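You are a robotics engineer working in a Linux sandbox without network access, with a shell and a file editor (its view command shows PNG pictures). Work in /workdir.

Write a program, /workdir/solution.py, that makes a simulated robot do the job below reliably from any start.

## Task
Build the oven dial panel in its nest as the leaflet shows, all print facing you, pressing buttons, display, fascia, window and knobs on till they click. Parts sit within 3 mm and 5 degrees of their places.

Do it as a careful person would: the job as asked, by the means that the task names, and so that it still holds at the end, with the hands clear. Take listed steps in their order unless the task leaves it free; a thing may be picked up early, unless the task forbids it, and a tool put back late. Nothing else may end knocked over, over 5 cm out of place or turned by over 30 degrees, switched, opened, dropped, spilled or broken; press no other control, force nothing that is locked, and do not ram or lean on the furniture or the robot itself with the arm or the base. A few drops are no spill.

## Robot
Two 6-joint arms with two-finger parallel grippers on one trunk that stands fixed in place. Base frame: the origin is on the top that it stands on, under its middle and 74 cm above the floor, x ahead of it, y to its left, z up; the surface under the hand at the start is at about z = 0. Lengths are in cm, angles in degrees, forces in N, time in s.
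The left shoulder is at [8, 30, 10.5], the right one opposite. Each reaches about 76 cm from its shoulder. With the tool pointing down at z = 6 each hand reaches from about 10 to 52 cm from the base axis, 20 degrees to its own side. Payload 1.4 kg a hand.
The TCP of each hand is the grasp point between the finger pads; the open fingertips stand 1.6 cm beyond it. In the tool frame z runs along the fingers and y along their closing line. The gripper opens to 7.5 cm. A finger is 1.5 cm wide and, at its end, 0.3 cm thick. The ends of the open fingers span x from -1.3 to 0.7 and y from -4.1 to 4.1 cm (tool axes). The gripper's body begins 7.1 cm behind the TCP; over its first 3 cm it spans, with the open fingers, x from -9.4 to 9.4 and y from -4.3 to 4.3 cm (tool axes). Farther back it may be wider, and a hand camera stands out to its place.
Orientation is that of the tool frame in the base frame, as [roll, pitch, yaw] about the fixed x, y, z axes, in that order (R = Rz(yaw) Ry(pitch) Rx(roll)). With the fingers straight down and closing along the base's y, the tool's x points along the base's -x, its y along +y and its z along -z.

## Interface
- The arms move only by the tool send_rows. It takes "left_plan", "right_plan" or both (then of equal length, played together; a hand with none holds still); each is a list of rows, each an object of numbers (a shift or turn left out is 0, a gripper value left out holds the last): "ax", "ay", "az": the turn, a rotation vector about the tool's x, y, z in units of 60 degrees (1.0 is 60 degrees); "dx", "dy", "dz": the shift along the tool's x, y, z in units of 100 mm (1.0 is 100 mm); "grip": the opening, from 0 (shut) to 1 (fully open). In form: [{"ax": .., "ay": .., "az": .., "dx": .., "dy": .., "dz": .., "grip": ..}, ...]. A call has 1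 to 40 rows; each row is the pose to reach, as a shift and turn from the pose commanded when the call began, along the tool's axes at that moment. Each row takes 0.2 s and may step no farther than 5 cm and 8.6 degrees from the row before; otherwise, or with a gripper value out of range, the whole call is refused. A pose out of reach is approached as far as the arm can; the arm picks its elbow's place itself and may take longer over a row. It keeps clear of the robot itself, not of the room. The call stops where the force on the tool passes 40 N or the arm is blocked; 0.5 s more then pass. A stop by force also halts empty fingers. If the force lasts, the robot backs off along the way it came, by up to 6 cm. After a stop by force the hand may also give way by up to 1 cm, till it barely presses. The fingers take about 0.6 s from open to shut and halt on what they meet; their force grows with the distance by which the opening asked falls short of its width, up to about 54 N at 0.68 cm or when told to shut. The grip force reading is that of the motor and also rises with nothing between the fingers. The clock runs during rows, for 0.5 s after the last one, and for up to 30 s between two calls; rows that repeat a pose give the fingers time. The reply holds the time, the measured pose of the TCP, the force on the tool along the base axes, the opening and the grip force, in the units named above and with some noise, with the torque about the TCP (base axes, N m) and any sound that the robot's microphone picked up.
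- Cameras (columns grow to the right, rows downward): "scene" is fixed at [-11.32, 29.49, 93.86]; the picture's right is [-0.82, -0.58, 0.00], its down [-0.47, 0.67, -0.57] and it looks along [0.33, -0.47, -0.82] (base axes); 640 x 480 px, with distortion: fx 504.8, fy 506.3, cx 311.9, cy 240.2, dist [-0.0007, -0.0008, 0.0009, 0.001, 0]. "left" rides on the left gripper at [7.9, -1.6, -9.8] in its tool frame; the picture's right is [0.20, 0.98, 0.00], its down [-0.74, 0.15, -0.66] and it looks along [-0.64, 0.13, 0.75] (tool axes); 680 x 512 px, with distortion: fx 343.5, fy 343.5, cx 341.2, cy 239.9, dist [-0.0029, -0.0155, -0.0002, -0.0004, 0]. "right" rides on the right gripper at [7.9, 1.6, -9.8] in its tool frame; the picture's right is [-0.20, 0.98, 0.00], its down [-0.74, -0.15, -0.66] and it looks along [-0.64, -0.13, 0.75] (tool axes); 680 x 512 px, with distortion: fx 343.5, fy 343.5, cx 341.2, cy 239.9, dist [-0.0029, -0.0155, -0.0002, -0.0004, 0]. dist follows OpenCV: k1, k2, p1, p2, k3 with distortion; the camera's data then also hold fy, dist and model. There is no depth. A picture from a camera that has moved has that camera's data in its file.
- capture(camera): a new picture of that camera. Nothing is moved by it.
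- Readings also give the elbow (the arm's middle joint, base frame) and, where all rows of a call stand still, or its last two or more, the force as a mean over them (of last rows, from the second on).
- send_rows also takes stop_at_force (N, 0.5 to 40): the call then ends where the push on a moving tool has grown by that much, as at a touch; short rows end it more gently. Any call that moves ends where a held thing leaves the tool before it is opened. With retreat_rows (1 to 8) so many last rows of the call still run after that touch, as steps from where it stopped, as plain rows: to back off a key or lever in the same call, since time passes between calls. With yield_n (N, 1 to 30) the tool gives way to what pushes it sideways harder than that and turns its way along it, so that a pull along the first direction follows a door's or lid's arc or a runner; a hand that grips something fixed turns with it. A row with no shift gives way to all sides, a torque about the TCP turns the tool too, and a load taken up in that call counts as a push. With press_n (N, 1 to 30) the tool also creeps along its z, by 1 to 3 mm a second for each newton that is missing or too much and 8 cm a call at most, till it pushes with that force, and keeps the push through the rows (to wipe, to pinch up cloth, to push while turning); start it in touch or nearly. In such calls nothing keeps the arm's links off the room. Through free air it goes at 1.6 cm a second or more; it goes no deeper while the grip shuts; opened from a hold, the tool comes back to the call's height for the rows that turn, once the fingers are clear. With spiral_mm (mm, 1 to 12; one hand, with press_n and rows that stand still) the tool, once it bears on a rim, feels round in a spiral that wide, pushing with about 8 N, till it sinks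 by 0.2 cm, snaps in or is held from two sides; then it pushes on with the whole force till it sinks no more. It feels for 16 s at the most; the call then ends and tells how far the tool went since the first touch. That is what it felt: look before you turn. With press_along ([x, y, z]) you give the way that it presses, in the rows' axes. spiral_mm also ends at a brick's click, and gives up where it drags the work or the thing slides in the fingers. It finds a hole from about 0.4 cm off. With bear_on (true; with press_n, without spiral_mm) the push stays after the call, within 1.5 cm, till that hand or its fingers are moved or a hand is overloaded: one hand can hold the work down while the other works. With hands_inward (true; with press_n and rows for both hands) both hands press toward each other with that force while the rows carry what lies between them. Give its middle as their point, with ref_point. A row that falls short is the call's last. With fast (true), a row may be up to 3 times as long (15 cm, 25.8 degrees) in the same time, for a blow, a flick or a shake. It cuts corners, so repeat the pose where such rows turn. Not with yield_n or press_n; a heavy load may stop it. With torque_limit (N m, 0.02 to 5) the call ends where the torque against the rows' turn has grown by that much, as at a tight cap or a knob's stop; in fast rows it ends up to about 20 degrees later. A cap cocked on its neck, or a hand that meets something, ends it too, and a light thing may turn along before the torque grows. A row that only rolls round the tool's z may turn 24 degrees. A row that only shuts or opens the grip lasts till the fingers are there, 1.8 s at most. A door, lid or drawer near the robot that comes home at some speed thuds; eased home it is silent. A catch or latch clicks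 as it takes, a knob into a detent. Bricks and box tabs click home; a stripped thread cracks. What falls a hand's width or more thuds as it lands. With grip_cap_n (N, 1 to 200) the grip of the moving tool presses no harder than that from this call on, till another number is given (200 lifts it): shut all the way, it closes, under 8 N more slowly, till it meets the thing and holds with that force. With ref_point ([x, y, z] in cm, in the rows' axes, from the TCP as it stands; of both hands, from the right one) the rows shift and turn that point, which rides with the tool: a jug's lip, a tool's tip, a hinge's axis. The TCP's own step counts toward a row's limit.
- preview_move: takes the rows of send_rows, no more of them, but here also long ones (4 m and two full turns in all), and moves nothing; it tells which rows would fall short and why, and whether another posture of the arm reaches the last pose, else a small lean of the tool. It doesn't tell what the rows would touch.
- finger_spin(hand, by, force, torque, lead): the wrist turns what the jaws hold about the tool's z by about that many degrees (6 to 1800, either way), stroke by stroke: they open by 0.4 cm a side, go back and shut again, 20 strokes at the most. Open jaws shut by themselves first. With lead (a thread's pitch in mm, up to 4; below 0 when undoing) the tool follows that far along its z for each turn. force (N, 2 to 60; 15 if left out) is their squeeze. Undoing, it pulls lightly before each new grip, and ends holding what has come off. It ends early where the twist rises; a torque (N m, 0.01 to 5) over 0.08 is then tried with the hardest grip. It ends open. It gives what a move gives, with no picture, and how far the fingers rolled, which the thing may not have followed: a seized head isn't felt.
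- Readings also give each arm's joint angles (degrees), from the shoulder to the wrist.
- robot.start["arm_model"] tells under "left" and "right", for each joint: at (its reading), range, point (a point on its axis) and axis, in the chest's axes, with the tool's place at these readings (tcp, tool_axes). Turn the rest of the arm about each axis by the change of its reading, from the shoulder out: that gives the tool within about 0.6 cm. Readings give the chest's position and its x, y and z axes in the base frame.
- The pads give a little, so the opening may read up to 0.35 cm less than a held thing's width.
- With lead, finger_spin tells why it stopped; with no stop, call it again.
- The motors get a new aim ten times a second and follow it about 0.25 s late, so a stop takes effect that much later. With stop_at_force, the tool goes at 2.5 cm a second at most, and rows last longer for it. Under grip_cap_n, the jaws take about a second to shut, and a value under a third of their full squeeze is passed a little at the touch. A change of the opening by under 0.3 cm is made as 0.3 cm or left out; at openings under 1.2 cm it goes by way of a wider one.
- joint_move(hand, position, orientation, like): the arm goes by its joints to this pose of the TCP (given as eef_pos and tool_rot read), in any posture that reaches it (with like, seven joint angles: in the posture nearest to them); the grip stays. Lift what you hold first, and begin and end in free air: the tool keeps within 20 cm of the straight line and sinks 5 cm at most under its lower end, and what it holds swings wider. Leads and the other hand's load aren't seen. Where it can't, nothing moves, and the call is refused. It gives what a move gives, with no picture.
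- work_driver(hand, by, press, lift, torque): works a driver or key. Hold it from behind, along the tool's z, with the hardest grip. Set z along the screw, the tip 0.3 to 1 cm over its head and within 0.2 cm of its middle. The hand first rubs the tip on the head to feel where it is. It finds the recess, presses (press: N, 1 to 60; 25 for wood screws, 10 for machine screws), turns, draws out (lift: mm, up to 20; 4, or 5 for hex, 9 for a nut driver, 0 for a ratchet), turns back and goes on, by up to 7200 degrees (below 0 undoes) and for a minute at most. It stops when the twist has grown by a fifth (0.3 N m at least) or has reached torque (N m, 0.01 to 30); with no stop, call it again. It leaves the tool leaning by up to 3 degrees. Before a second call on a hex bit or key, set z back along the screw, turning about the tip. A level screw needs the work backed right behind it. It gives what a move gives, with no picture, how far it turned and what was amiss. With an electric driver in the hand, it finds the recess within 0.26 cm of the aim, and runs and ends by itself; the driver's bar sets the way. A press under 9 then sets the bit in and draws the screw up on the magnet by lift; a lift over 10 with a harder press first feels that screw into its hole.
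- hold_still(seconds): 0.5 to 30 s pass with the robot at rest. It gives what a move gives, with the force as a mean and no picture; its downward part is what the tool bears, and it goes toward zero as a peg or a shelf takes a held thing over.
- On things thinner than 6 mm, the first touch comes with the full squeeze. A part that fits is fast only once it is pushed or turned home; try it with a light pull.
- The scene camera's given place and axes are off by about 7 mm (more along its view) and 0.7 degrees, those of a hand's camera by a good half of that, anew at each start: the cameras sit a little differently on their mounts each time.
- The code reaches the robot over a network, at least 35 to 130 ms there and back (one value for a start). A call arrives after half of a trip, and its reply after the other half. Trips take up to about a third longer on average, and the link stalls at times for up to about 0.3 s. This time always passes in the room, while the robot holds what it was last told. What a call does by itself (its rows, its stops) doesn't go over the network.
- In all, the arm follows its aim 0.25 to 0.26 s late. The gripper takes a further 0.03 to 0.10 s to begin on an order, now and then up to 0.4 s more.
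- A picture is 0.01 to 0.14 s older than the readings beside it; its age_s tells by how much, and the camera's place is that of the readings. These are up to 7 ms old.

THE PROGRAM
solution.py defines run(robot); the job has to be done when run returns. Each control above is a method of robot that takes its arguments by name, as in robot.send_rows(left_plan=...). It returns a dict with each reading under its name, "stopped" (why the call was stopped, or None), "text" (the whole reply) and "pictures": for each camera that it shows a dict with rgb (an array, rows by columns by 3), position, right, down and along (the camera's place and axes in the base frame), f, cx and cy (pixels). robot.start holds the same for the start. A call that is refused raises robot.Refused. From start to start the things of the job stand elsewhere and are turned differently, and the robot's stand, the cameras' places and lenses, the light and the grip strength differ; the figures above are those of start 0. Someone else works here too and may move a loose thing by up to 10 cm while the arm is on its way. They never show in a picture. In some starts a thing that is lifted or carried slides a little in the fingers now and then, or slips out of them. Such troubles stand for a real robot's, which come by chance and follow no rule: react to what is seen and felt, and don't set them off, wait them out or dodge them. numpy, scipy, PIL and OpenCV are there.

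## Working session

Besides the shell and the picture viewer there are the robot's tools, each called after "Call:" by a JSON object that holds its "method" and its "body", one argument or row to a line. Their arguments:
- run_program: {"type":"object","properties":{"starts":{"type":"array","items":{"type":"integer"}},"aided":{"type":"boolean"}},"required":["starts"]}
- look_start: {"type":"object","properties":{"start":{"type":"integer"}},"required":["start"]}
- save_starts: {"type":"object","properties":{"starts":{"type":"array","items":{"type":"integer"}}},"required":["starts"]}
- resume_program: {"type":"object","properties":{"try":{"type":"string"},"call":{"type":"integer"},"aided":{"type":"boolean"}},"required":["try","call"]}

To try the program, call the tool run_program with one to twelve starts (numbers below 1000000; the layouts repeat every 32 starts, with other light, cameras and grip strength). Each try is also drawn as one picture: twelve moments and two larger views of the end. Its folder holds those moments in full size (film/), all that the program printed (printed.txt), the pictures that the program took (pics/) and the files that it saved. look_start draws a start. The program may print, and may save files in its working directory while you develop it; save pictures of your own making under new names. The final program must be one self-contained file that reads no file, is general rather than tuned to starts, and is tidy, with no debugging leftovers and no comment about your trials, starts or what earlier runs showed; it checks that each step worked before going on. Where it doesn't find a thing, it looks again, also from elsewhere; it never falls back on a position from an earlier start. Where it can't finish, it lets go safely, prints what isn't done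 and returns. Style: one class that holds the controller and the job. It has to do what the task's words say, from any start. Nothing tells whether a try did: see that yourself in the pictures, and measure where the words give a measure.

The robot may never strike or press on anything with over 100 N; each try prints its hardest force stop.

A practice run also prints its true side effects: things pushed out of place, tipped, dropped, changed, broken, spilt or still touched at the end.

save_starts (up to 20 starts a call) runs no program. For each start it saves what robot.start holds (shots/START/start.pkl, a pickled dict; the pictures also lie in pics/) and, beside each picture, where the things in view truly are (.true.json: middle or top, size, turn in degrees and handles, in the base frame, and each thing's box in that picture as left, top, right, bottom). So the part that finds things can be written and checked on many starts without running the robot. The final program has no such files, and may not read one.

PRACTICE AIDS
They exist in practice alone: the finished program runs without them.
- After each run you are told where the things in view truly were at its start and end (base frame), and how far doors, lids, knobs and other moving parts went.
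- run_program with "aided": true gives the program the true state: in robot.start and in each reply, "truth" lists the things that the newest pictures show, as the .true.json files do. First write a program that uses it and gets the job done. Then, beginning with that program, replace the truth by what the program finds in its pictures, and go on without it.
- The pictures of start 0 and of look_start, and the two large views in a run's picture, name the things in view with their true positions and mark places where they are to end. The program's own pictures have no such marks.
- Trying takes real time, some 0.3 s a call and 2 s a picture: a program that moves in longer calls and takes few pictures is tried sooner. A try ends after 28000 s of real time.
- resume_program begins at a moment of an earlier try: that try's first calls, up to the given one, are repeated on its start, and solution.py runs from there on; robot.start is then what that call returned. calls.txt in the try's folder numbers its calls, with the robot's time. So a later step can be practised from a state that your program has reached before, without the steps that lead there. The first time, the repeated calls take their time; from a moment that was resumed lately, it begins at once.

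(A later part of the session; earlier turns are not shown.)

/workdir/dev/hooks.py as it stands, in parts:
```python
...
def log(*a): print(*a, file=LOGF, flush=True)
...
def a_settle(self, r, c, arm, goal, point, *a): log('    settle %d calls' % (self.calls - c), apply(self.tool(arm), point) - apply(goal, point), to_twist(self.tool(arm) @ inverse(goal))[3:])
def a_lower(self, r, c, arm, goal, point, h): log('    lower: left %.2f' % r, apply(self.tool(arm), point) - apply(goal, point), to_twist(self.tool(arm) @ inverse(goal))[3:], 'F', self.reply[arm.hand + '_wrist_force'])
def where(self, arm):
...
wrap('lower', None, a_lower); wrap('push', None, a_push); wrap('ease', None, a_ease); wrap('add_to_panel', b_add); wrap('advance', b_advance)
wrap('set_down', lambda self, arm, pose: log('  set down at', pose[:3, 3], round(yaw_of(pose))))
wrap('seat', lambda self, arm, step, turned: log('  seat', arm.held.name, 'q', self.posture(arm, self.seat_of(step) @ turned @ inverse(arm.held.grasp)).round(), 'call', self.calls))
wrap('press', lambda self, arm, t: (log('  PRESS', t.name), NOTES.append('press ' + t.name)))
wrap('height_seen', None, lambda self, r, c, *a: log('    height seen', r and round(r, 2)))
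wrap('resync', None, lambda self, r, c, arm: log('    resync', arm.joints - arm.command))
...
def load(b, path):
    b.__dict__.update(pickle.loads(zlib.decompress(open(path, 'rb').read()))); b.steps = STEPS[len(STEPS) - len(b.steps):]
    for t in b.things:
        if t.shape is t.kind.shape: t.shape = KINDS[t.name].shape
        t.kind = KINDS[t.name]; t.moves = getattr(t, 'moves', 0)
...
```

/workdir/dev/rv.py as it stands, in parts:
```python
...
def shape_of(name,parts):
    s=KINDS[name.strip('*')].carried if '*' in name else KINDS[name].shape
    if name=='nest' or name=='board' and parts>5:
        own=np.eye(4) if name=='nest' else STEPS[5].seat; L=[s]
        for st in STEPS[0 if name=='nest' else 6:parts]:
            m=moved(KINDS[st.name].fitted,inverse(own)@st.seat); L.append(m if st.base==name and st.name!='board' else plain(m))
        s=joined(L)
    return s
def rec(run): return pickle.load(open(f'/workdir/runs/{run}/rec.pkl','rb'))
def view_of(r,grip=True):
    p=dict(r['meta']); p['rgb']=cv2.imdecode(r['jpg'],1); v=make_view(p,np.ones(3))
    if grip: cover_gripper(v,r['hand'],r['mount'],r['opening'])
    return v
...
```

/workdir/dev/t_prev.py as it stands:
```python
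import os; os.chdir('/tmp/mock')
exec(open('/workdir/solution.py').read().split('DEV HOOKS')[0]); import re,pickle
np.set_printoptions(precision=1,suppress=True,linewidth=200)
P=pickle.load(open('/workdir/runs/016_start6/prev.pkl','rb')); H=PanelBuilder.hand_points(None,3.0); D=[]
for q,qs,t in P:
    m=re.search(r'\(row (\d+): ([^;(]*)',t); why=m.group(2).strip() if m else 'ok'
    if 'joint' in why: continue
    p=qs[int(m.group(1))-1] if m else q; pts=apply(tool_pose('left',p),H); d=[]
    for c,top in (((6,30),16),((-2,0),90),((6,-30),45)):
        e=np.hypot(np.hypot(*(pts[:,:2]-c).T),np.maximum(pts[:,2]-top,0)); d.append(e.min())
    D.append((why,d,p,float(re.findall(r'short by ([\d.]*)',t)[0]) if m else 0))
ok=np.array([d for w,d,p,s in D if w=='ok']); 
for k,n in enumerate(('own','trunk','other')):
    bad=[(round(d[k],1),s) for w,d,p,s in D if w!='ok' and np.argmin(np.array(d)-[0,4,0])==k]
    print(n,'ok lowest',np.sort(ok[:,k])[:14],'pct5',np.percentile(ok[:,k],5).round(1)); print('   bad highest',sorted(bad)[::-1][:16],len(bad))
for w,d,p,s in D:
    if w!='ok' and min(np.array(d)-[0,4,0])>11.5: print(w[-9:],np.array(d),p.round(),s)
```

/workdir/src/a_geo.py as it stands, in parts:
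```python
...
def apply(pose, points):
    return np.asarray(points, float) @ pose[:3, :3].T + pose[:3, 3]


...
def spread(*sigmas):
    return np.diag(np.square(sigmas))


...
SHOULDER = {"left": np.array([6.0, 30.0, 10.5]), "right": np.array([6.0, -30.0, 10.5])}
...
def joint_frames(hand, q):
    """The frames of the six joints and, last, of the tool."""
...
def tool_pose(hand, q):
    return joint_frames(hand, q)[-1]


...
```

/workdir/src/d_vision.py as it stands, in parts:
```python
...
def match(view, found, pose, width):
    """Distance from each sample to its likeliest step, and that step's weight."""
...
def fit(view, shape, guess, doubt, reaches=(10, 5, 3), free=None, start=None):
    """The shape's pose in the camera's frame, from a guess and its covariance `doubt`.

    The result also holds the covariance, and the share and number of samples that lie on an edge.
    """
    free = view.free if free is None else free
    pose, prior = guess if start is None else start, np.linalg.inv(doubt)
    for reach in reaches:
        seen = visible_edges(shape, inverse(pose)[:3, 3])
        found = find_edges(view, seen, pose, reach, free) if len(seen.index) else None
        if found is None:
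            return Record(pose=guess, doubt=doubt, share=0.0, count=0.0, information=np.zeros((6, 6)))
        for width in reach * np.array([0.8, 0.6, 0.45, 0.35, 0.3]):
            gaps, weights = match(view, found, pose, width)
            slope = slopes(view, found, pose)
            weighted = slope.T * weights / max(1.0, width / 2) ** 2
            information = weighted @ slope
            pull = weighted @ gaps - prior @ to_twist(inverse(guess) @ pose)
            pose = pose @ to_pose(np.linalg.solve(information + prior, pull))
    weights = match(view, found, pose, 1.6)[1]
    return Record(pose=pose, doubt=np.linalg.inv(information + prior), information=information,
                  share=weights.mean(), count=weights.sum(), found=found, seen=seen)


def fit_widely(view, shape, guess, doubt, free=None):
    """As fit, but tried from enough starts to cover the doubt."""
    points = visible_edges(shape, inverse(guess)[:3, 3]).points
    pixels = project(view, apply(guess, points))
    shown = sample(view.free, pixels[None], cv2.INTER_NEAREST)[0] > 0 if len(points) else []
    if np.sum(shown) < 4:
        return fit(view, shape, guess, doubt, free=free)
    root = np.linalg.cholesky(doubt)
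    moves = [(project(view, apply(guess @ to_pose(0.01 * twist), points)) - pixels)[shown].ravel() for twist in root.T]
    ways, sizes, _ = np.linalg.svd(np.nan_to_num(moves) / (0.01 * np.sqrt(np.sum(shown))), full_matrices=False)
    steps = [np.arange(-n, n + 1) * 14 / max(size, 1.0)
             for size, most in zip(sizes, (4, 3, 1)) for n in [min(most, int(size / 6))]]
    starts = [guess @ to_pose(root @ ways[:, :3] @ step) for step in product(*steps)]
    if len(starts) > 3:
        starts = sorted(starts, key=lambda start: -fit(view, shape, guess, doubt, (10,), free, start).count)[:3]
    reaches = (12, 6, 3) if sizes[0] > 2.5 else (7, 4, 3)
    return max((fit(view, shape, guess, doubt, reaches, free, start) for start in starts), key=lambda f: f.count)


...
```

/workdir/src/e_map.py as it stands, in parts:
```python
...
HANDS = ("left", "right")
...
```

```bash
cd /workdir/dev && cat >> t_prev.py <<'EOF'
print('----')
from scipy.optimize import minimize
def dist(p,pt,c,top):
    x=apply(tool_pose('left',p),pt); return np.hypot(np.hypot(*(x[:2]-c)),max(x[2]-top,0))
for nm,c,top in (('own',(6,30),16),('trunk',(-2,0),90),('other',(6,-30),45)):
    k=('own','trunk','other').index(nm); S=[(w!='ok',p) for w,d,p,s in D if np.argmin(np.array(d)-[0,4,0])==k]
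    res=[]
    for pt in product((-8,-4.4,0,4,8),(0,),(0,-4,-8,-12,-16,-20)):
        d=np.array([dist(p,pt,c,top) for b,p in S]); bad=np.array([b for b,p in S])
        res.append(((d[~bad]<d[bad].max()).sum(),pt,d[bad].max().round(1),d[~bad].min().round(1)))
    print(nm,len(S),sorted(res)[:4])
S=[(w!='ok',p,s) for w,d,p,s in D if np.argmin(np.array(d)-[0,4,0])==0]
r=np.array([(b,p[1],p[2],np.hypot(*(joint_frames('left',p)[4][:2,3]-[6,30])),np.hypot(*(tool_pose('left',p)[:2,3]-[6,30]))) for b,p,s in S])
for j,n in ((1,'q2'),(2,'q3'),(3,'wrist r'),(4,'tcp r')): print(n,'bad',np.percentile(r[r[:,0]>0,j],[0,5,50,95,100]),'ok',np.percentile(r[r[:,0]==0,j],[0,5,50,95,100]))
EOF
python t_prev.py | sed 's/np.float64//g;s/np.int64//g' | sed -n '/----/,$p'
```

```text
----
own 343 [((60), (0, 0, -8), (15.1), (9.1)), ((82), (0, 0, -12), (16.1), (7.7)), ((82), (0, 0, -4), (16.9), (10.0)), ((91), (4, 0, -8), (15.6), (6.6))]
trunk 233 [((97), (-4.4, 0, 0), (23.6), (9.8)), ((99), (-4.4, 0, -4), (23.6), (8.7)), ((107), (-4.4, 0, -8), (23.6), (7.4)), ((109), (-4.4, 0, -12), (23.6), (6.3))]
other 35 [((4), (-4.4, 0, -8), (15.4), (11.6)), ((5), (-4.4, 0, -12), (15.8), (11.6)), ((5), (0, 0, -12), (15.6), (10.7)), ((6), (-4.4, 0, -16), (16.5), (11.9))]
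q2 bad [-71.3 -63.8 -37.7 -16.9   0. ] ok [-62.  -41.4 -11.9  15.9  28.6]
q3 bad [131.9 133.3 143.9 156.6 168.8] ok [ 94.7 107.4 133.3 155.6 163.2]
wrist r bad [ 4.1  5.8 11.2 17.4 21.4] ok [ 5.7 11.3 20.8 31.  36.1]
tcp r bad [ 4.3  6.6 11.2 16.1 18.6] ok [ 9.4 11.5 19.5 27.4 32.1]
```

```bash
cd /workdir/dev && cat >> t_prev.py <<'EOF'
print('====')
T=np.array([tool_pose('left',p) for w,d,p,s in D]); bad=np.array([w!='ok' for w,d,p,s in D]); short=np.array([s for w,d,p,s in D])
kk=np.array([np.argmin(np.array(d)-[0,4,0]) for w,d,p,s in D])
def dd(pt,c,top):
    x=T[:,:3,:3]@np.array(pt,float)+T[:,:3,3]; return np.hypot(np.hypot(*(x[:,:2]-c).T),np.maximum(x[:,2]-top,0))
left=bad.copy(); lost=np.zeros(len(bad),bool)
for it in range(6):
    best=None
    for c,tops in (((6,30),(8,12,16,22,30)),((6,-30),(16,30,45)),((-2,0),(90,)),((0,0),(20,90)),((-5,0),(90,))):
        for top in tops:
            for pt in product((-8,-4.4,0,4,8,11),(-3,0,3),(0,-4,-8,-11,-16,-20)):
                d=dd(pt,c,top)
                for r in np.sort(d[left])+.05:
                    g=(d[left]<r).sum()-.7*((d<r)&~bad&~lost).sum()
                    if best is None or g>best[0]: best=(g,c,top,pt,r,d)
    g,c,top,pt,r,d=best; left&=~(d<r); lost|=(d<r)&~bad; print(c,top,pt,'r %.1f'%r,'left',left.sum(),'lost',lost.sum())
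    if not left.any(): break
EOF
python t_prev.py | sed 's/np.float64//g;s/np.int64//g' | sed -n '/====/,$p'
```

```text
====
(6, 30) 16 (0, 0, -8) r 12.6 left 35 lost 25
(6, 30) 12 (11, -3, -11) r 6.2 left 24 lost 27
(-2, 0) 90 (-4.4, 3, 0) r 11.7 left 18 lost 28
(6, -30) 16 (-8, 0, -16) r 11.8 left 13 lost 28
(-2, 0) 90 (8, -3, -16) r 3.9 left 8 lost 28
(6, -30) 16 (0, 3, 0) r 11.5 left 6 lost 28
```

```bash
cd /workdir && cat > dev/digest.py <<'EOF'
"""digest.py RUN [starts]: one line per start: per part 'name:tries(left..)force height'"""
import sys,glob,re
for d in sorted(glob.glob(f'/workdir/runs/{sys.argv[1]}_start*'),key=lambda p:int(p.split('start')[1])):
    s=d.split('start')[1]
    if len(sys.argv)>2 and s not in sys.argv[2].split(','): continue
    out=[]; cur=None
    for l in open(d+'/log.txt'):
        if l.startswith('  seat '): cur=[l.split()[1][:3],[],'']; out.append(cur)
        elif l.startswith('  set down'): out.append(['~'+name,[],'']); cur=None
        elif l.startswith('  take'): name=l.split()[1][:3]; cur=None
        elif l.startswith('SURVEY'): out.append(['S',[],'']); cur=None
        elif l.startswith('HITCH'): out.append(['!'+l[6:l.index(' call')][-28:]+'!',[],'']); cur=None
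        elif l.startswith('END'): out.append([l.strip()[4:],[],''])
        elif cur:
            if 'lower: left' in l: cur[1].append('%.0f'%(float(l.split()[2])*10))
            elif 'PRESS' in l: cur[1].append('P')
            elif 'heard' in l and cur[1]: cur[1][-1]+='*'
            elif '  push ' in l and float(l.split()[1])>12: cur[1][-1]+='+'
            elif 'height seen' in l: h=l.split()[-1]; cur[2]='' if h!='None' and abs(float(h))<.15 else '='+h
    print(s+':',' '.join(c[0]+(':'+','.join(c[1]) if c[1] else '')+c[2] for c in out))
EOF
python dev/digest.py 014; sed -n '/seat fascia/,/STEP window/p' runs/014_start0/log.txt | cut -c1-150; sed -n '/seat fascia/,/STEP window/p' runs/014_start4/log.txt | cut -c1-150 | grep -v "#"
```

```text
0: S pla:-2 spa:-2=-0.16 spa:-0 spa:-1 spa:-0 ~boa boa:-1 red:-0* ora:-0* yel:-1* whi:-0* blu:-1* gre:-0* ~dis dis:6*+ fas:-0*+ ~win win:1*+ kno:-1* kno:0* calls 576 real 1369 cpu 77
4: S pla:2=-0.16 spa:-0 spa:-1 spa:-0=-0.15 spa:-1 boa:-1 red:1* ora:-0* ~yel yel:-0* whi:-1* blu:-1* gre:-1* ~dis dis:5++,5++,5++,5++,6++,6*+ !he fascia isn't where it was! S ~fas fas:4++,2*+ win:1*+ ~kno kno:1* kno:2* calls 851 real 2130 cpu 105
7: S ~dis ~boa pla:1=-0.2 spa:-1 spa:-1 spa:-1 spa:-1 boa:-1 !s met something over the red! S !the red isn't where it was! calls 365 real 912 cpu 98
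24: S pla:-7 spa:6,6,6,13,6,6,6,5,6,6,6,6 !the spacer doesn't go in! ~spa S spa !the panel can't be seen! calls 448 real 1025 cpu 120
  seat fascia q [ 33.   1. 122.  56.  -2.  56.] call 440
      #103 held fascia s0.83 n329 | s0.83 n329 vs taken [-0.08 -0.   -0.04 -0.02  0.01  0.01] w 5.75
      #103 nest s0.94 n91 True moved [ 0.14 -0.11 -0.02 -0.18 -0.25  0.03]
      #103 board s0.62 n82 True moved [-0.06  0.06  0.01 -0.14  0.05 -0.16]
      #104 held fascia s0.80 n317 | s0.80 n318 vs taken [-0.08  0.   -0.03 -0.35 -0.03  0.  ] w 5.75
      #104 nest s0.96 n68 True moved [ 0.07 -0.07 -0.02 -0.14 -0.13  0.04]
      #104 board s0.55 n62 True moved [-0.05 -0.01  0.03  0.04 -0.04  0.05]
    settle 3 calls [-0.    0.01 -0.05] [-0.11  0.93 -0.02]
      #105 held fascia s0.79 n313 | s0.79 n313 vs taken [-0.08  0.   -0.03 -0.36 -0.05  0.  ] w 5.75
      #105 nest s0.93 n67 True moved [-0.04  0.02 -0.    0.02  0.07  0.  ]
      #105 board s0.57 n67 True moved [-0.04  0.    0.05  0.05 -0.05  0.04]
    settle 8 calls [ 0.01 -0.01 -0.01] [-0.04  0.8  -0.06]
      #106 held fascia s0.81 n321 | s0.81 n321 vs taken [-0.09  0.   -0.04 -0.25 -0.03  0.01] w 5.75
      #106 nest s0.95 n69 True moved [-0.01 -0.   -0.   -0.01  0.02  0.02]
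      #106 board s0.58 n66 True moved [-0.03  0.    0.02  0.02 -0.06  0.02]
    settle 0 calls [ 0.01 -0.02 -0.03] [-0.03  0.71 -0.07]
    lower: left -0.01 [-0.12 -0.03 -0.01] [ 0.03  0.29 -0.12] F [0.6, 0.3, 4.1]
    push 12 [-0.17 -0.12 -0.14 -0.51  0.66 -0.03] F [1.1, 0.8, 13.3]
      TEXT ['heard: snap'] call 463
    push 22 [-0.21 -0.13 -0.36 -0.81  0.66  0.03] F [0.5, -0.4, 21.0]
    eased [-0.09 -0.07 -0.16] F [0.2, 0.5, -1.4]
      #107 nest s0.71 n203 True moved [-0.08 -0.06 -0.08 -0.23  0.31  0.03]
      #107 board s0.32 n231 False moved [-0.01 -0.04 -0.    0.31 -0.04  0.1 ]
      #107 at seat fascia s0.82 n385
    height seen -0.05
    SEATED fascia [-0.01 -0.02 -0.05 -0.37  0.11  0.14]
STEP window [0.  0.  4.8] call 468 clock 801.5 real 1084 cpu 69
  seat fascia q [-42.   7. 114.  56.  -1. -49.] call 673
    settle 8 calls [-0.02  0.   -0.01] [ 0.35  0.98 -0.05]
    settle 8 calls [ 0.03 -0.04 -0.02] [ 0.36  1.12 -0.11]
    settle 8 calls [ 0.02 -0.04  0.03] [ 0.42  1.34 -0.05]
    lower: left 0.43 [ 0.22 -0.14  0.43] [-0.27 -0.43  0.06] F [0.9, -2.1, 6.5]
    push 12 [ 0.2   0.14  0.32  0.13 -0.47  0.07] F [1.2, -0.8, 17.2]
    push 22 [ 0.22  0.08  0.21 -0.08 -0.57 -0.02] F [0.0, 0.0, 24.3]
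    push 30 [ 0.08 -0.08 -0.19 -0.66 -0.05  0.03] F [1.1, -0.8, 29.4]
    eased [0.14 0.2  0.48] F [0.3, -0.2, -0.6]
    settle 5 calls [0.01 0.   0.01] [ 0.31  0.56 -0.01]
    settle 0 calls [ 0.02 -0.    0.01] [0.26 0.41 0.01]
    lower: left 0.23 [ 0.2  -0.12  0.23] [-0.25 -0.38  0.05] F [0.3, -1.3, 3.2]
    push 12 [ 0.27 -0.04 -0.18 -0.55 -0.73 -0.1 ] F [0.6, -0.8, 12.0]
      TEXT ['heard: snap'] call 725
    push 22 [ 0.28 -0.08 -0.39 -0.65 -0.83 -0.15] F [1.6, 0.0, 23.3]
    eased [ 0.17  0.   -0.14] F [-1.8, 2.3, -1.2]
    height seen -0.09
    SEATED fascia [ 0.05 -0.01 -0.09 -1.4  -0.11 -0.35]
STEP window [0.  0.  4.8] call 730 clock 1170.6 real 1768 cpu 99
```

```bash
cd /workdir && sed -n '/seat display/,/STEP fascia/p' runs/014_start4/log.txt | cut -c1-130 | grep -v -E "nest|settle|push 22" | awk '!/held display/ || n++%5==0' | awk '!/board s/ || m++%3==0'; sed -n '/seat display/,/STEP fascia/p' runs/014_start0/log.txt | cut -c1-130 | tail -14
```

```text
  seat display q [-42.   7. 113.  58.  -1. -49.] call 506
      #112 held display s0.72 n87 | s0.72 n88 vs taken [-0.04 -0.   -0.02 -0.18 -0.11  0.07] w 2.08
      #112 board s0.75 n228 True moved [-0.03 -0.   -0.06  0.06 -0.03 -0.02]
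    lower: left 0.50 [ 0.23 -0.25  0.5 ] [-0.49 -0.48  0.24] F [1.6, -2.9, 6.2]
    push 12 [ 0.33  0.15  0.38  0.27 -0.78  0.16] F [0.6, -2.6, 17.4]
    push 30 [ 0.23 -0.05 -0.17 -0.42 -0.46  0.09] F [-0.6, -0.4, 29.6]
    eased [0.24 0.22 0.54] F [-0.7, -0.5, 0.3]
      #115 board s0.81 n251 True moved [-0.03  0.02 -0.04  0.04 -0.03  0.06]
      #117 held display s0.74 n91 | s0.74 n91 vs taken [-0.02  0.   -0.04 -0.09  0.31  0.12] w 2.08
    lower: left 0.48 [ 0.24 -0.16  0.48] [-0.04 -0.41 -0.12] F [2.0, -2.8, 8.6]
    push 12 [ 0.2   0.14  0.35  0.2  -0.23 -0.07] F [-0.2, -1.1, 16.3]
    push 30 [ 0.07 -0.07 -0.18 -0.39  0.1  -0.07] F [0.4, -1.2, 30.0]
    eased [0.09 0.21 0.5 ] F [0.0, 1.0, -0.2]
      #118 board s0.78 n244 True moved [-0.03  0.02 -0.03  0.16  0.05  0.04]
      #121 board s0.76 n236 True moved [-0.03  0.   -0.03  0.15  0.12  0.04]
    lower: left 0.48 [ 0.24 -0.22  0.48] [-0.43 -0.36  0.11] F [1.8, -2.7, 9.3]
    push 12 [ 0.15  0.15  0.34  0.15 -0.72  0.1 ] F [0.1, -1.3, 17.7]
    push 30 [ 0.03 -0.07 -0.2  -0.64 -0.29  0.08] F [-1.8, 0.6, 29.6]
    eased [0.07 0.22 0.51] F [0.1, -0.2, -0.1]
      #122 held display s0.74 n91 | s0.75 n91 vs taken [-0.02  0.   -0.03 -0.16  1.02  0.1 ] w 2.08
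      #124 board s0.80 n247 True moved [-0.04  0.01 -0.02  0.14  0.06 -0.01]
    lower: left 0.46 [ 0.15 -0.15  0.46] [-0.41 -0.3   0.1 ] F [-0.4, -0.8, 6.1]
    push 12 [ 0.38  0.06  0.36 -0.01 -0.7   0.09] F [-0.6, 1.0, 15.4]
    push 30 [ 0.26 -0.18 -0.21 -0.7  -0.37  0.12] F [-0.7, 0.4, 29.2]
    eased [0.31 0.12 0.5 ] F [-0.4, -0.2, 1.0]
      #127 held display s0.74 n90 | s0.74 n91 vs taken [-0.02 -0.   -0.02 -0.12  0.45  0.12] w 2.08
      #127 board s0.77 n237 True moved [-0.04  0.02 -0.    0.16  0.03  0.05]
    lower: left 0.60 [ 0.14 -0.13  0.6 ] [-0.13 -0.17 -0.21] F [1.8, -2.5, 1.9]
    push 12 [ 0.26  0.16  0.4  -0.06 -0.57  0.01] F [0.3, -0.4, 14.9]
    push 30 [ 0.12 -0.05 -0.14 -0.75 -0.14 -0.06] F [0.0, -1.8, 29.5]
    eased [0.16 0.23 0.53] F [-0.3, 0.9, -1.0]
      #130 board s0.80 n249 True moved [-0.02  0.02 -0.02  0.05  0.03  0.01]
      #132 held display s0.74 n91 | s0.75 n91 vs taken [-0.02 -0.   -0.02 -0.18  0.72  0.12] w 2.08
      #133 board s0.81 n256 True moved [-0.03  0.02 -0.02  0.08 -0.01  0.02]
    lower: left 0.64 [ 0.13 -0.11  0.64] [-0.25 -0.04  0.17] F [1.4, -1.1, 2.1]
    push 12 [ 0.21 -0.07  0.09 -0.23 -0.6  -0.1 ] F [-0.2, -0.3, 14.2]
      TEXT ['heard: snap'] call 611
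    eased [ 0.12  0.   -0.02] F [0.3, 0.1, 0.4]
      #134 at seat display s0.75 n123
    height seen 0.03
    SEATED display [ 0.03 -0.    0.03 -0.71  0.34 -0.44]
STEP fascia [0.  0.  4.1] call 616 clock 964.5 real 1394 cpu 80
      #99 nest s0.90 n175 True moved [ 0.03 -0.01  0.02  0.03  0.   -0.02]
      #99 board s0.81 n244 True moved [-0.04  0.02 -0.03  0.03  0.25  0.04]
    settle 0 calls [ 0.01 -0.02 -0.06] [-0.36  0.43  0.24]
    lower: left 0.63 [0.03 0.01 0.63] [ 0.05 -0.21 -0.16] F [2.6, 1.4, 3.4]
    push 12 [-0.15 -0.01  0.14  0.09  0.51 -0.12] F [-1.3, -0.4, 13.3]
      TEXT ['heard: snap'] call 427
    push 22 [-0.18 -0.04 -0.19 -0.31  0.41 -0.16] F [1.0, -0.6, 20.6]
    eased [-0.05  0.04  0.02] F [-0.7, -0.6, 0.2]
      #100 nest s0.90 n198 True moved [ 0.05 -0.01  0.04 -0.   -0.12  0.01]
      #100 board s0.71 n326 True moved [-0.05  0.04 -0.03 -0.03  0.21 -0.08]
      #100 at seat display s0.75 n127
    height seen 0.12
    SEATED display [-0.01  0.    0.12 -0.69 -0.32  0.13]
STEP fascia [0.  0.  4.1] call 432 clock 746.5 real 1013 cpu 67
```

```bash
cd /workdir/dev && cat > t_ctl.py <<'EOF'
from core import *
import collections
for run in sys.argv[1:]:
    C=pickle.load(open(f'../runs/{run}/ctl.pkl','rb')); G=collections.defaultdict(list)
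    for n,(hand,fn,j0,c0,c1,j1,rows,held) in enumerate(C):
        if fn not in('glide','settle'): continue
        rad=np.hypot(*(joint_frames(hand,j1)[3][:2,3]-SHOULDER[hand][:2])); nom=np.array([0.29,0.1+.0165*rad,0.52,0.44,0.39,0.37])
        for k in range(6):
            mv=j1[k]-j0[k]
            if abs(mv)>.12 and abs(c1[k]-j1[k])<1.6: G[hand,k,fn,mv>0].append((c1[k]-j1[k])*np.sign(mv)-nom[k])
    for hand in HANDS if 0 else ('left','right'):
        for fn in('glide','settle'):
            if len(G[hand,1,fn,True])>8: print(run[4:],hand[0],fn[:3],' | '.join('%+.2f/%+.2f sd%.2f'%(np.median(G[hand,k,fn,True] or [0]),np.median(G[hand,k,fn,False] or [0]),np.std(np.concatenate([np.array(G[hand,k,fn,s])-np.mean(G[hand,k,fn,s] or [0]) for s in(True,False)]))) for k in range(6)))
EOF
python t_ctl.py 014_start0 014_start4 014_start7 014_start24; python - <<'EOF'
import pickle,numpy as np
np.set_printoptions(precision=2,suppress=True,linewidth=200)
C=pickle.load(open('/workdir/runs/014_start4/ctl.pkl','rb'))
L=[c for c in C if c[7]=='display'][-52:-18]
for hand,fn,j0,c0,c1,j1,rows,held in L: print(fn[:5],rows,'mv',(j1-j0)[:5],'off',(c1-j1)[:5])
EOF
```

```text
start0 l gli +0.04/-0.03 sd0.16 | +0.07/-0.02 sd0.22 | -0.22/+0.02 sd0.21 | -0.12/+0.07 sd0.23 | -0.07/+0.03 sd0.12 | -0.09/-0.19 sd0.16
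start0 r gli -0.02/-0.06 sd0.18 | -0.07/+0.14 sd0.18 | +0.03/-0.00 sd0.21 | -0.26/+0.03 sd0.20 | -0.05/-0.02 sd0.17 | -0.04/-0.04 sd0.21
start0 r set -0.42/-0.44 sd0.19 | -0.08/+0.07 sd0.25 | -0.68/-0.67 sd0.04 | -0.35/-0.09 sd0.18 | -0.11/-0.13 sd0.15 | -0.01/+0.06 sd0.16
start4 l gli -0.05/-0.01 sd0.19 | -0.14/+0.25 sd0.26 | +0.11/-0.14 sd0.31 | -0.20/+0.08 sd0.28 | +0.03/-0.08 sd0.20 | -0.07/-0.25 sd0.19
start4 l set -0.42/-0.44 sd0.11 | -0.24/+0.15 sd0.26 | -0.65/-0.67 sd0.11 | -0.36/+0.01 sd0.24 | +0.09/-0.13 sd0.24 | +0.01/-0.17 sd0.17
start4 r gli -0.09/-0.11 sd0.19 | -0.02/-0.10 sd0.22 | -0.07/+0.16 sd0.29 | -0.11/+0.10 sd0.28 | -0.06/-0.01 sd0.22 | -0.15/-0.09 sd0.17
start7 l gli -0.03/-0.04 sd0.23 | -0.00/-0.00 sd0.28 | -0.08/+0.12 sd0.26 | -0.15/-0.09 sd0.22 | -0.10/+0.02 sd0.38 | -0.14/-0.19 sd0.18
start24 r gli -0.10/-0.04 sd0.19 | -0.20/-0.01 sd0.70 | +0.14/-0.19 sd0.39 | -0.18/+0.27 sd0.28 | -0.00/-0.03 sd0.18 | -0.04/-0.09 sd0.20
start24 r set -0.44/-0.44 sd0.01 | -0.43/+0.26 sd0.34 | -0.67/-0.74 sd0.38 | -0.67/+0.19 sd0.26 | +0.01/-0.02 sd0.22 | -0.03/+0.03 sd0.12
glide 4 mv [-0.03  0.09  0.02 -0.11  0.  ] off [ 0.03  0.71  1.73 -1.71 -0.  ]
push 5 mv [-0.09  0.02  0.27 -0.32 -0.36] off [-0.09  2.67  2.96 -2.95 -2.25]
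push 5 mv [-0.02  0.01  0.34 -0.19 -0.13] off [-0.07  4.41  4.15 -4.44 -3.92]
push 5 mv [ 0.01  0.62  0.29 -0.2  -0.08] off [-0.08  5.18  5.09 -5.6  -5.28]
ease 4 mv [-0.07 -0.8  -0.7   0.54  0.41] off [ 0.07  0.8   0.7  -0.54 -0.41]
ease 2 mv [-0.12 -0.02 -0.08  0.09  0.14] off [ 0.12  0.02  0.08 -0.09 -0.14]
glide 4 mv [ 0.11 -0.49 -2.28  2.77 -0.  ] off [-0.11 -0.85 -0.38  0.22  0.  ]
glide 4 mv [-0.59  0.49  0.96 -1.58 -0.4 ] off [-0.19  0.33  0.82 -0.59 -0.5 ]
settl 2 mv [ 0.11  0.8   0.05  0.86 -0.02] off [-0.11  0.46 -0.05 -0.1   0.02]
settl 2 mv [ 0.09 -0.05 -0.06 -0.81 -0.  ] off [-0.09 -0.8   0.06 -0.41  0.  ]
settl 2 mv [-0.01  0.02 -0.03  0.57  0.04] off [ 0.01 -0.02  0.03  0.06 -0.04]
settl 2 mv [ 0.05 -0.06  0.08  0.22 -0.07] off [-0.05  0.06 -0.08 -0.22  0.07]
settl 2 mv [ 0.04  0.09 -0.1  -0.5   0.03] off [-0.04 -0.09  0.1  -0.55 -0.03]
settl 2 mv [-0.   -0.08  0.02  0.18  0.16] off [ 0.    0.08 -0.02 -0.18  0.51]
glide 3 mv [ 0.31 -0.61  1.14 -1.77 -0.39] off [ 0.24 -0.56  0.77 -0.57 -0.27]
glide 4 mv [-0.04  0.11  0.04 -0.02  0.16] off [ 0.04  0.84  1.49 -1.57  0.56]
push 5 mv [-0.19  0.09  0.09 -0.14 -0.42] off [-0.01  2.74  2.91 -2.93 -2.06]
push 5 mv [ 0.11 -0.03  0.39 -0.35 -0.14] off [-0.12  4.52  4.05 -4.21 -3.63]
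push 5 mv [-0.07  0.5   0.47 -0.26 -0.08] off [-0.04  5.43  4.81 -5.27 -4.92]
ease 4 mv [ 0.02 -0.75 -0.76  0.55  0.42] off [-0.02  0.75  0.76 -0.55 -0.42]
ease 2 mv [-0.14 -0.02 -0.08  0.09  0.14] off [ 0.14  0.02  0.08 -0.09 -0.14]
glide 4 mv [ 0.11 -0.37 -2.35  2.66 -0.08] off [-0.11 -1.01 -0.33  0.27  0.08]
glide 3 mv [ 0.12  0.78  0.97 -0.99  0.4 ] off [-0.12  0.26  0.61 -0.47  0.67]
settl 2 mv [0.03 0.7  0.04 0.5  0.27] off [-0.03  0.3  -0.04  0.09  0.63]
settl 2 mv [ 0.02 -0.1  -0.09  0.07 -0.04] off [-0.02 -0.92  0.09 -0.07  0.04]
settl 2 mv [ 0.01 -0.33 -0.01 -0.56  0.36] off [-0.01 -0.68  0.01 -0.38  0.49]
settl 2 mv [ 0.06  0.11 -0.03  0.35 -0.23] off [-0.06  0.46  0.03  0.12  0.23]
settl 2 mv [ 0.03  0.04 -0.02 -0.01 -0.01] off [-0.03  0.61  0.02  0.01  0.01]
settl 2 mv [-0.06  0.48 -0.01  0.38 -0.06] off [ 0.06  0.26  0.01 -0.38  0.06]
settl 2 mv [ 0.   -0.46  0.03 -0.33 -0.01] off [-0.   -0.61 -0.03 -0.54  0.01]
settl 2 mv [-0.02  0.05 -0.    0.1  -0.  ] off [ 0.02 -0.05  0.   -0.1   0.  ]
glide 3 mv [ 0.   -0.35  0.83 -1.42  0.  ] off [-0.   -0.69  1.16 -1.02 -0.  ]
push 5 mv [-0.02  0.05  0.35 -0.44 -0.35] off [-0.06  2.54  3.07 -3.17 -2.23]
push 5 mv [-0.11 -0.    0.35 -0.27 -0.06] off [ 0.06  4.3   4.25 -4.58 -3.96]
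```

```bash
cd /workdir && grep -m1 -H "STEP" runs/014_start*/log.txt | cut -c1-100; python - <<'EOF'
def sub(f,a,b,n=1):
    s=open(f).read(); assert s.count(a)>=1,(f,a); open(f,'w').write(s.replace(a,b) if n==0 else s.replace(a,b,n))
sub('src/d_vision.py','''    weights = match(view, found, pose, 1.6)[1]
    return Record(pose=pose, doubt=np.linalg.inv(information + prior), information=information,
                  share=weights.mean(), count=weights.sum(), found=found, seen=seen)
''','''    # Long edges fit anywhere along their length, so the samples that fix that place have half the say.
    weights, lengthwise = match(view, found, pose, 1.6)[1], slope[:, 0] ** 2
    lengthwise += 4 * np.mean(np.sum(slope[:, :2] ** 2, 1)) / len(slope)
    share = np.sqrt(weights.mean() * np.average(weights, weights=lengthwise))
    return Record(pose=pose, information=information, share=share, count=share * len(weights), found=found, seen=seen,
                  plain=weights.mean())
''')
sub('src/d_vision.py','return Record(pose=guess, doubt=doubt, share=0.0,','return Record(pose=guess, share=0.0,')
sub('src/d_vision.py','The result also holds the covariance, and the share','The result also holds what the picture tells of the pose, and the share')
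sub('src/d_vision.py','''        starts = sorted(starts, key=lambda start: -fit(view, shape, guess, doubt, (10,), free, start).count)[:3]
''','''        starts = [guess, *sorted(starts, key=lambda start: -fit(view, shape, guess, doubt, (10,), free, start).count)[:3]]
''')
EOF
cd dev; cat > t_share.py <<'EOF'
from rv import *
import collections
A=collections.defaultdict(list)
for run in ('014_start0','014_start4','014_start7','014_start24','013_start3','013_start26'):
    R=rec(run)
    for i,r in enumerate(R[:150] if run<'014' and 0 else R[:40] if run<'014' else R):
        v=None
        for f in r['fits']:
            n=f[0]
            if f[2]<.42 or n.strip('*') not in('plate','fascia','board','tray','rest','display','window') or n=='board' and f[4]>5 or 'plate' in n and run<'014': continue
            v=v or view_of(r); o=fit(v,shape_of(n,0),f[1],spread(.02,.02,.02,.1,.1,.1),(3,))
            if o.count>10: A[n,run=='014_start24' and 'plate' in n and i>22].append((o.plain,o.share))
for k,v in sorted(A.items()): v=np.array(v); print(k,len(v),'plain',np.percentile(v[:,0],[0,10,50]),'new',np.percentile(v[:,1],[0,10,50,100]))
EOF
python t_share.py
```

```text
runs/014_start0/log.txt:STEP plate [0. 0. 0.] call 22 clock 45.8 real 131 cpu 44
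runs/014_start24/log.txt:STEP plate [0. 0. 0.] call 51 clock 133.3 real 233 cpu 56
runs/014_start4/log.txt:STEP plate [0. 0. 0.] call 51 clock 139.8 real 240 cpu 56
runs/014_start7/log.txt:STEP plate [0. 0. 0.] call 22 clock 48.3 real 155 cpu 57
('board', False) 65 plain [0.4  0.49 0.6 ] new [0.36 0.51 0.61 0.76]
('board*', False) 14 plain [0.68 0.69 0.74] new [0.68 0.69 0.75 0.8 ]
('display', False) 47 plain [0.4  0.5  0.68] new [0.41 0.51 0.69 0.87]
('display*', False) 29 plain [0.6  0.7  0.73] new [0.64 0.75 0.78 0.79]
('fascia', False) 56 plain [0.56 0.61 0.77] new [0.49 0.58 0.74 0.89]
('fascia*', False) 12 plain [0.71 0.72 0.76] new [0.56 0.59 0.62 0.8 ]
('plate', False) 29 plain [0.35 0.46 0.68] new [0.43 0.52 0.68 0.91]
('plate', True) 4 plain [0.39 0.41 0.46] new [0.25 0.27 0.3  0.31]
('plate*', False) 11 plain [0.62 0.64 0.65] new [0.59 0.6  0.65 0.86]
('plate*', True) 3 plain [0.48 0.49 0.49] new [0.19 0.19 0.2  0.23]
('rest', False) 250 plain [0.26 0.57 0.75] new [0.18 0.56 0.71 0.97]
('tray', False) 264 plain [0.18 0.67 0.83] new [0.12 0.55 0.79 0.95]
('window', False) 41 plain [0.52 0.78 0.89] new [0.49 0.76 0.89 0.98]
('window*', False) 7 plain [0.46 0.59 0.81] new [0.51 0.59 0.86 0.94]
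```

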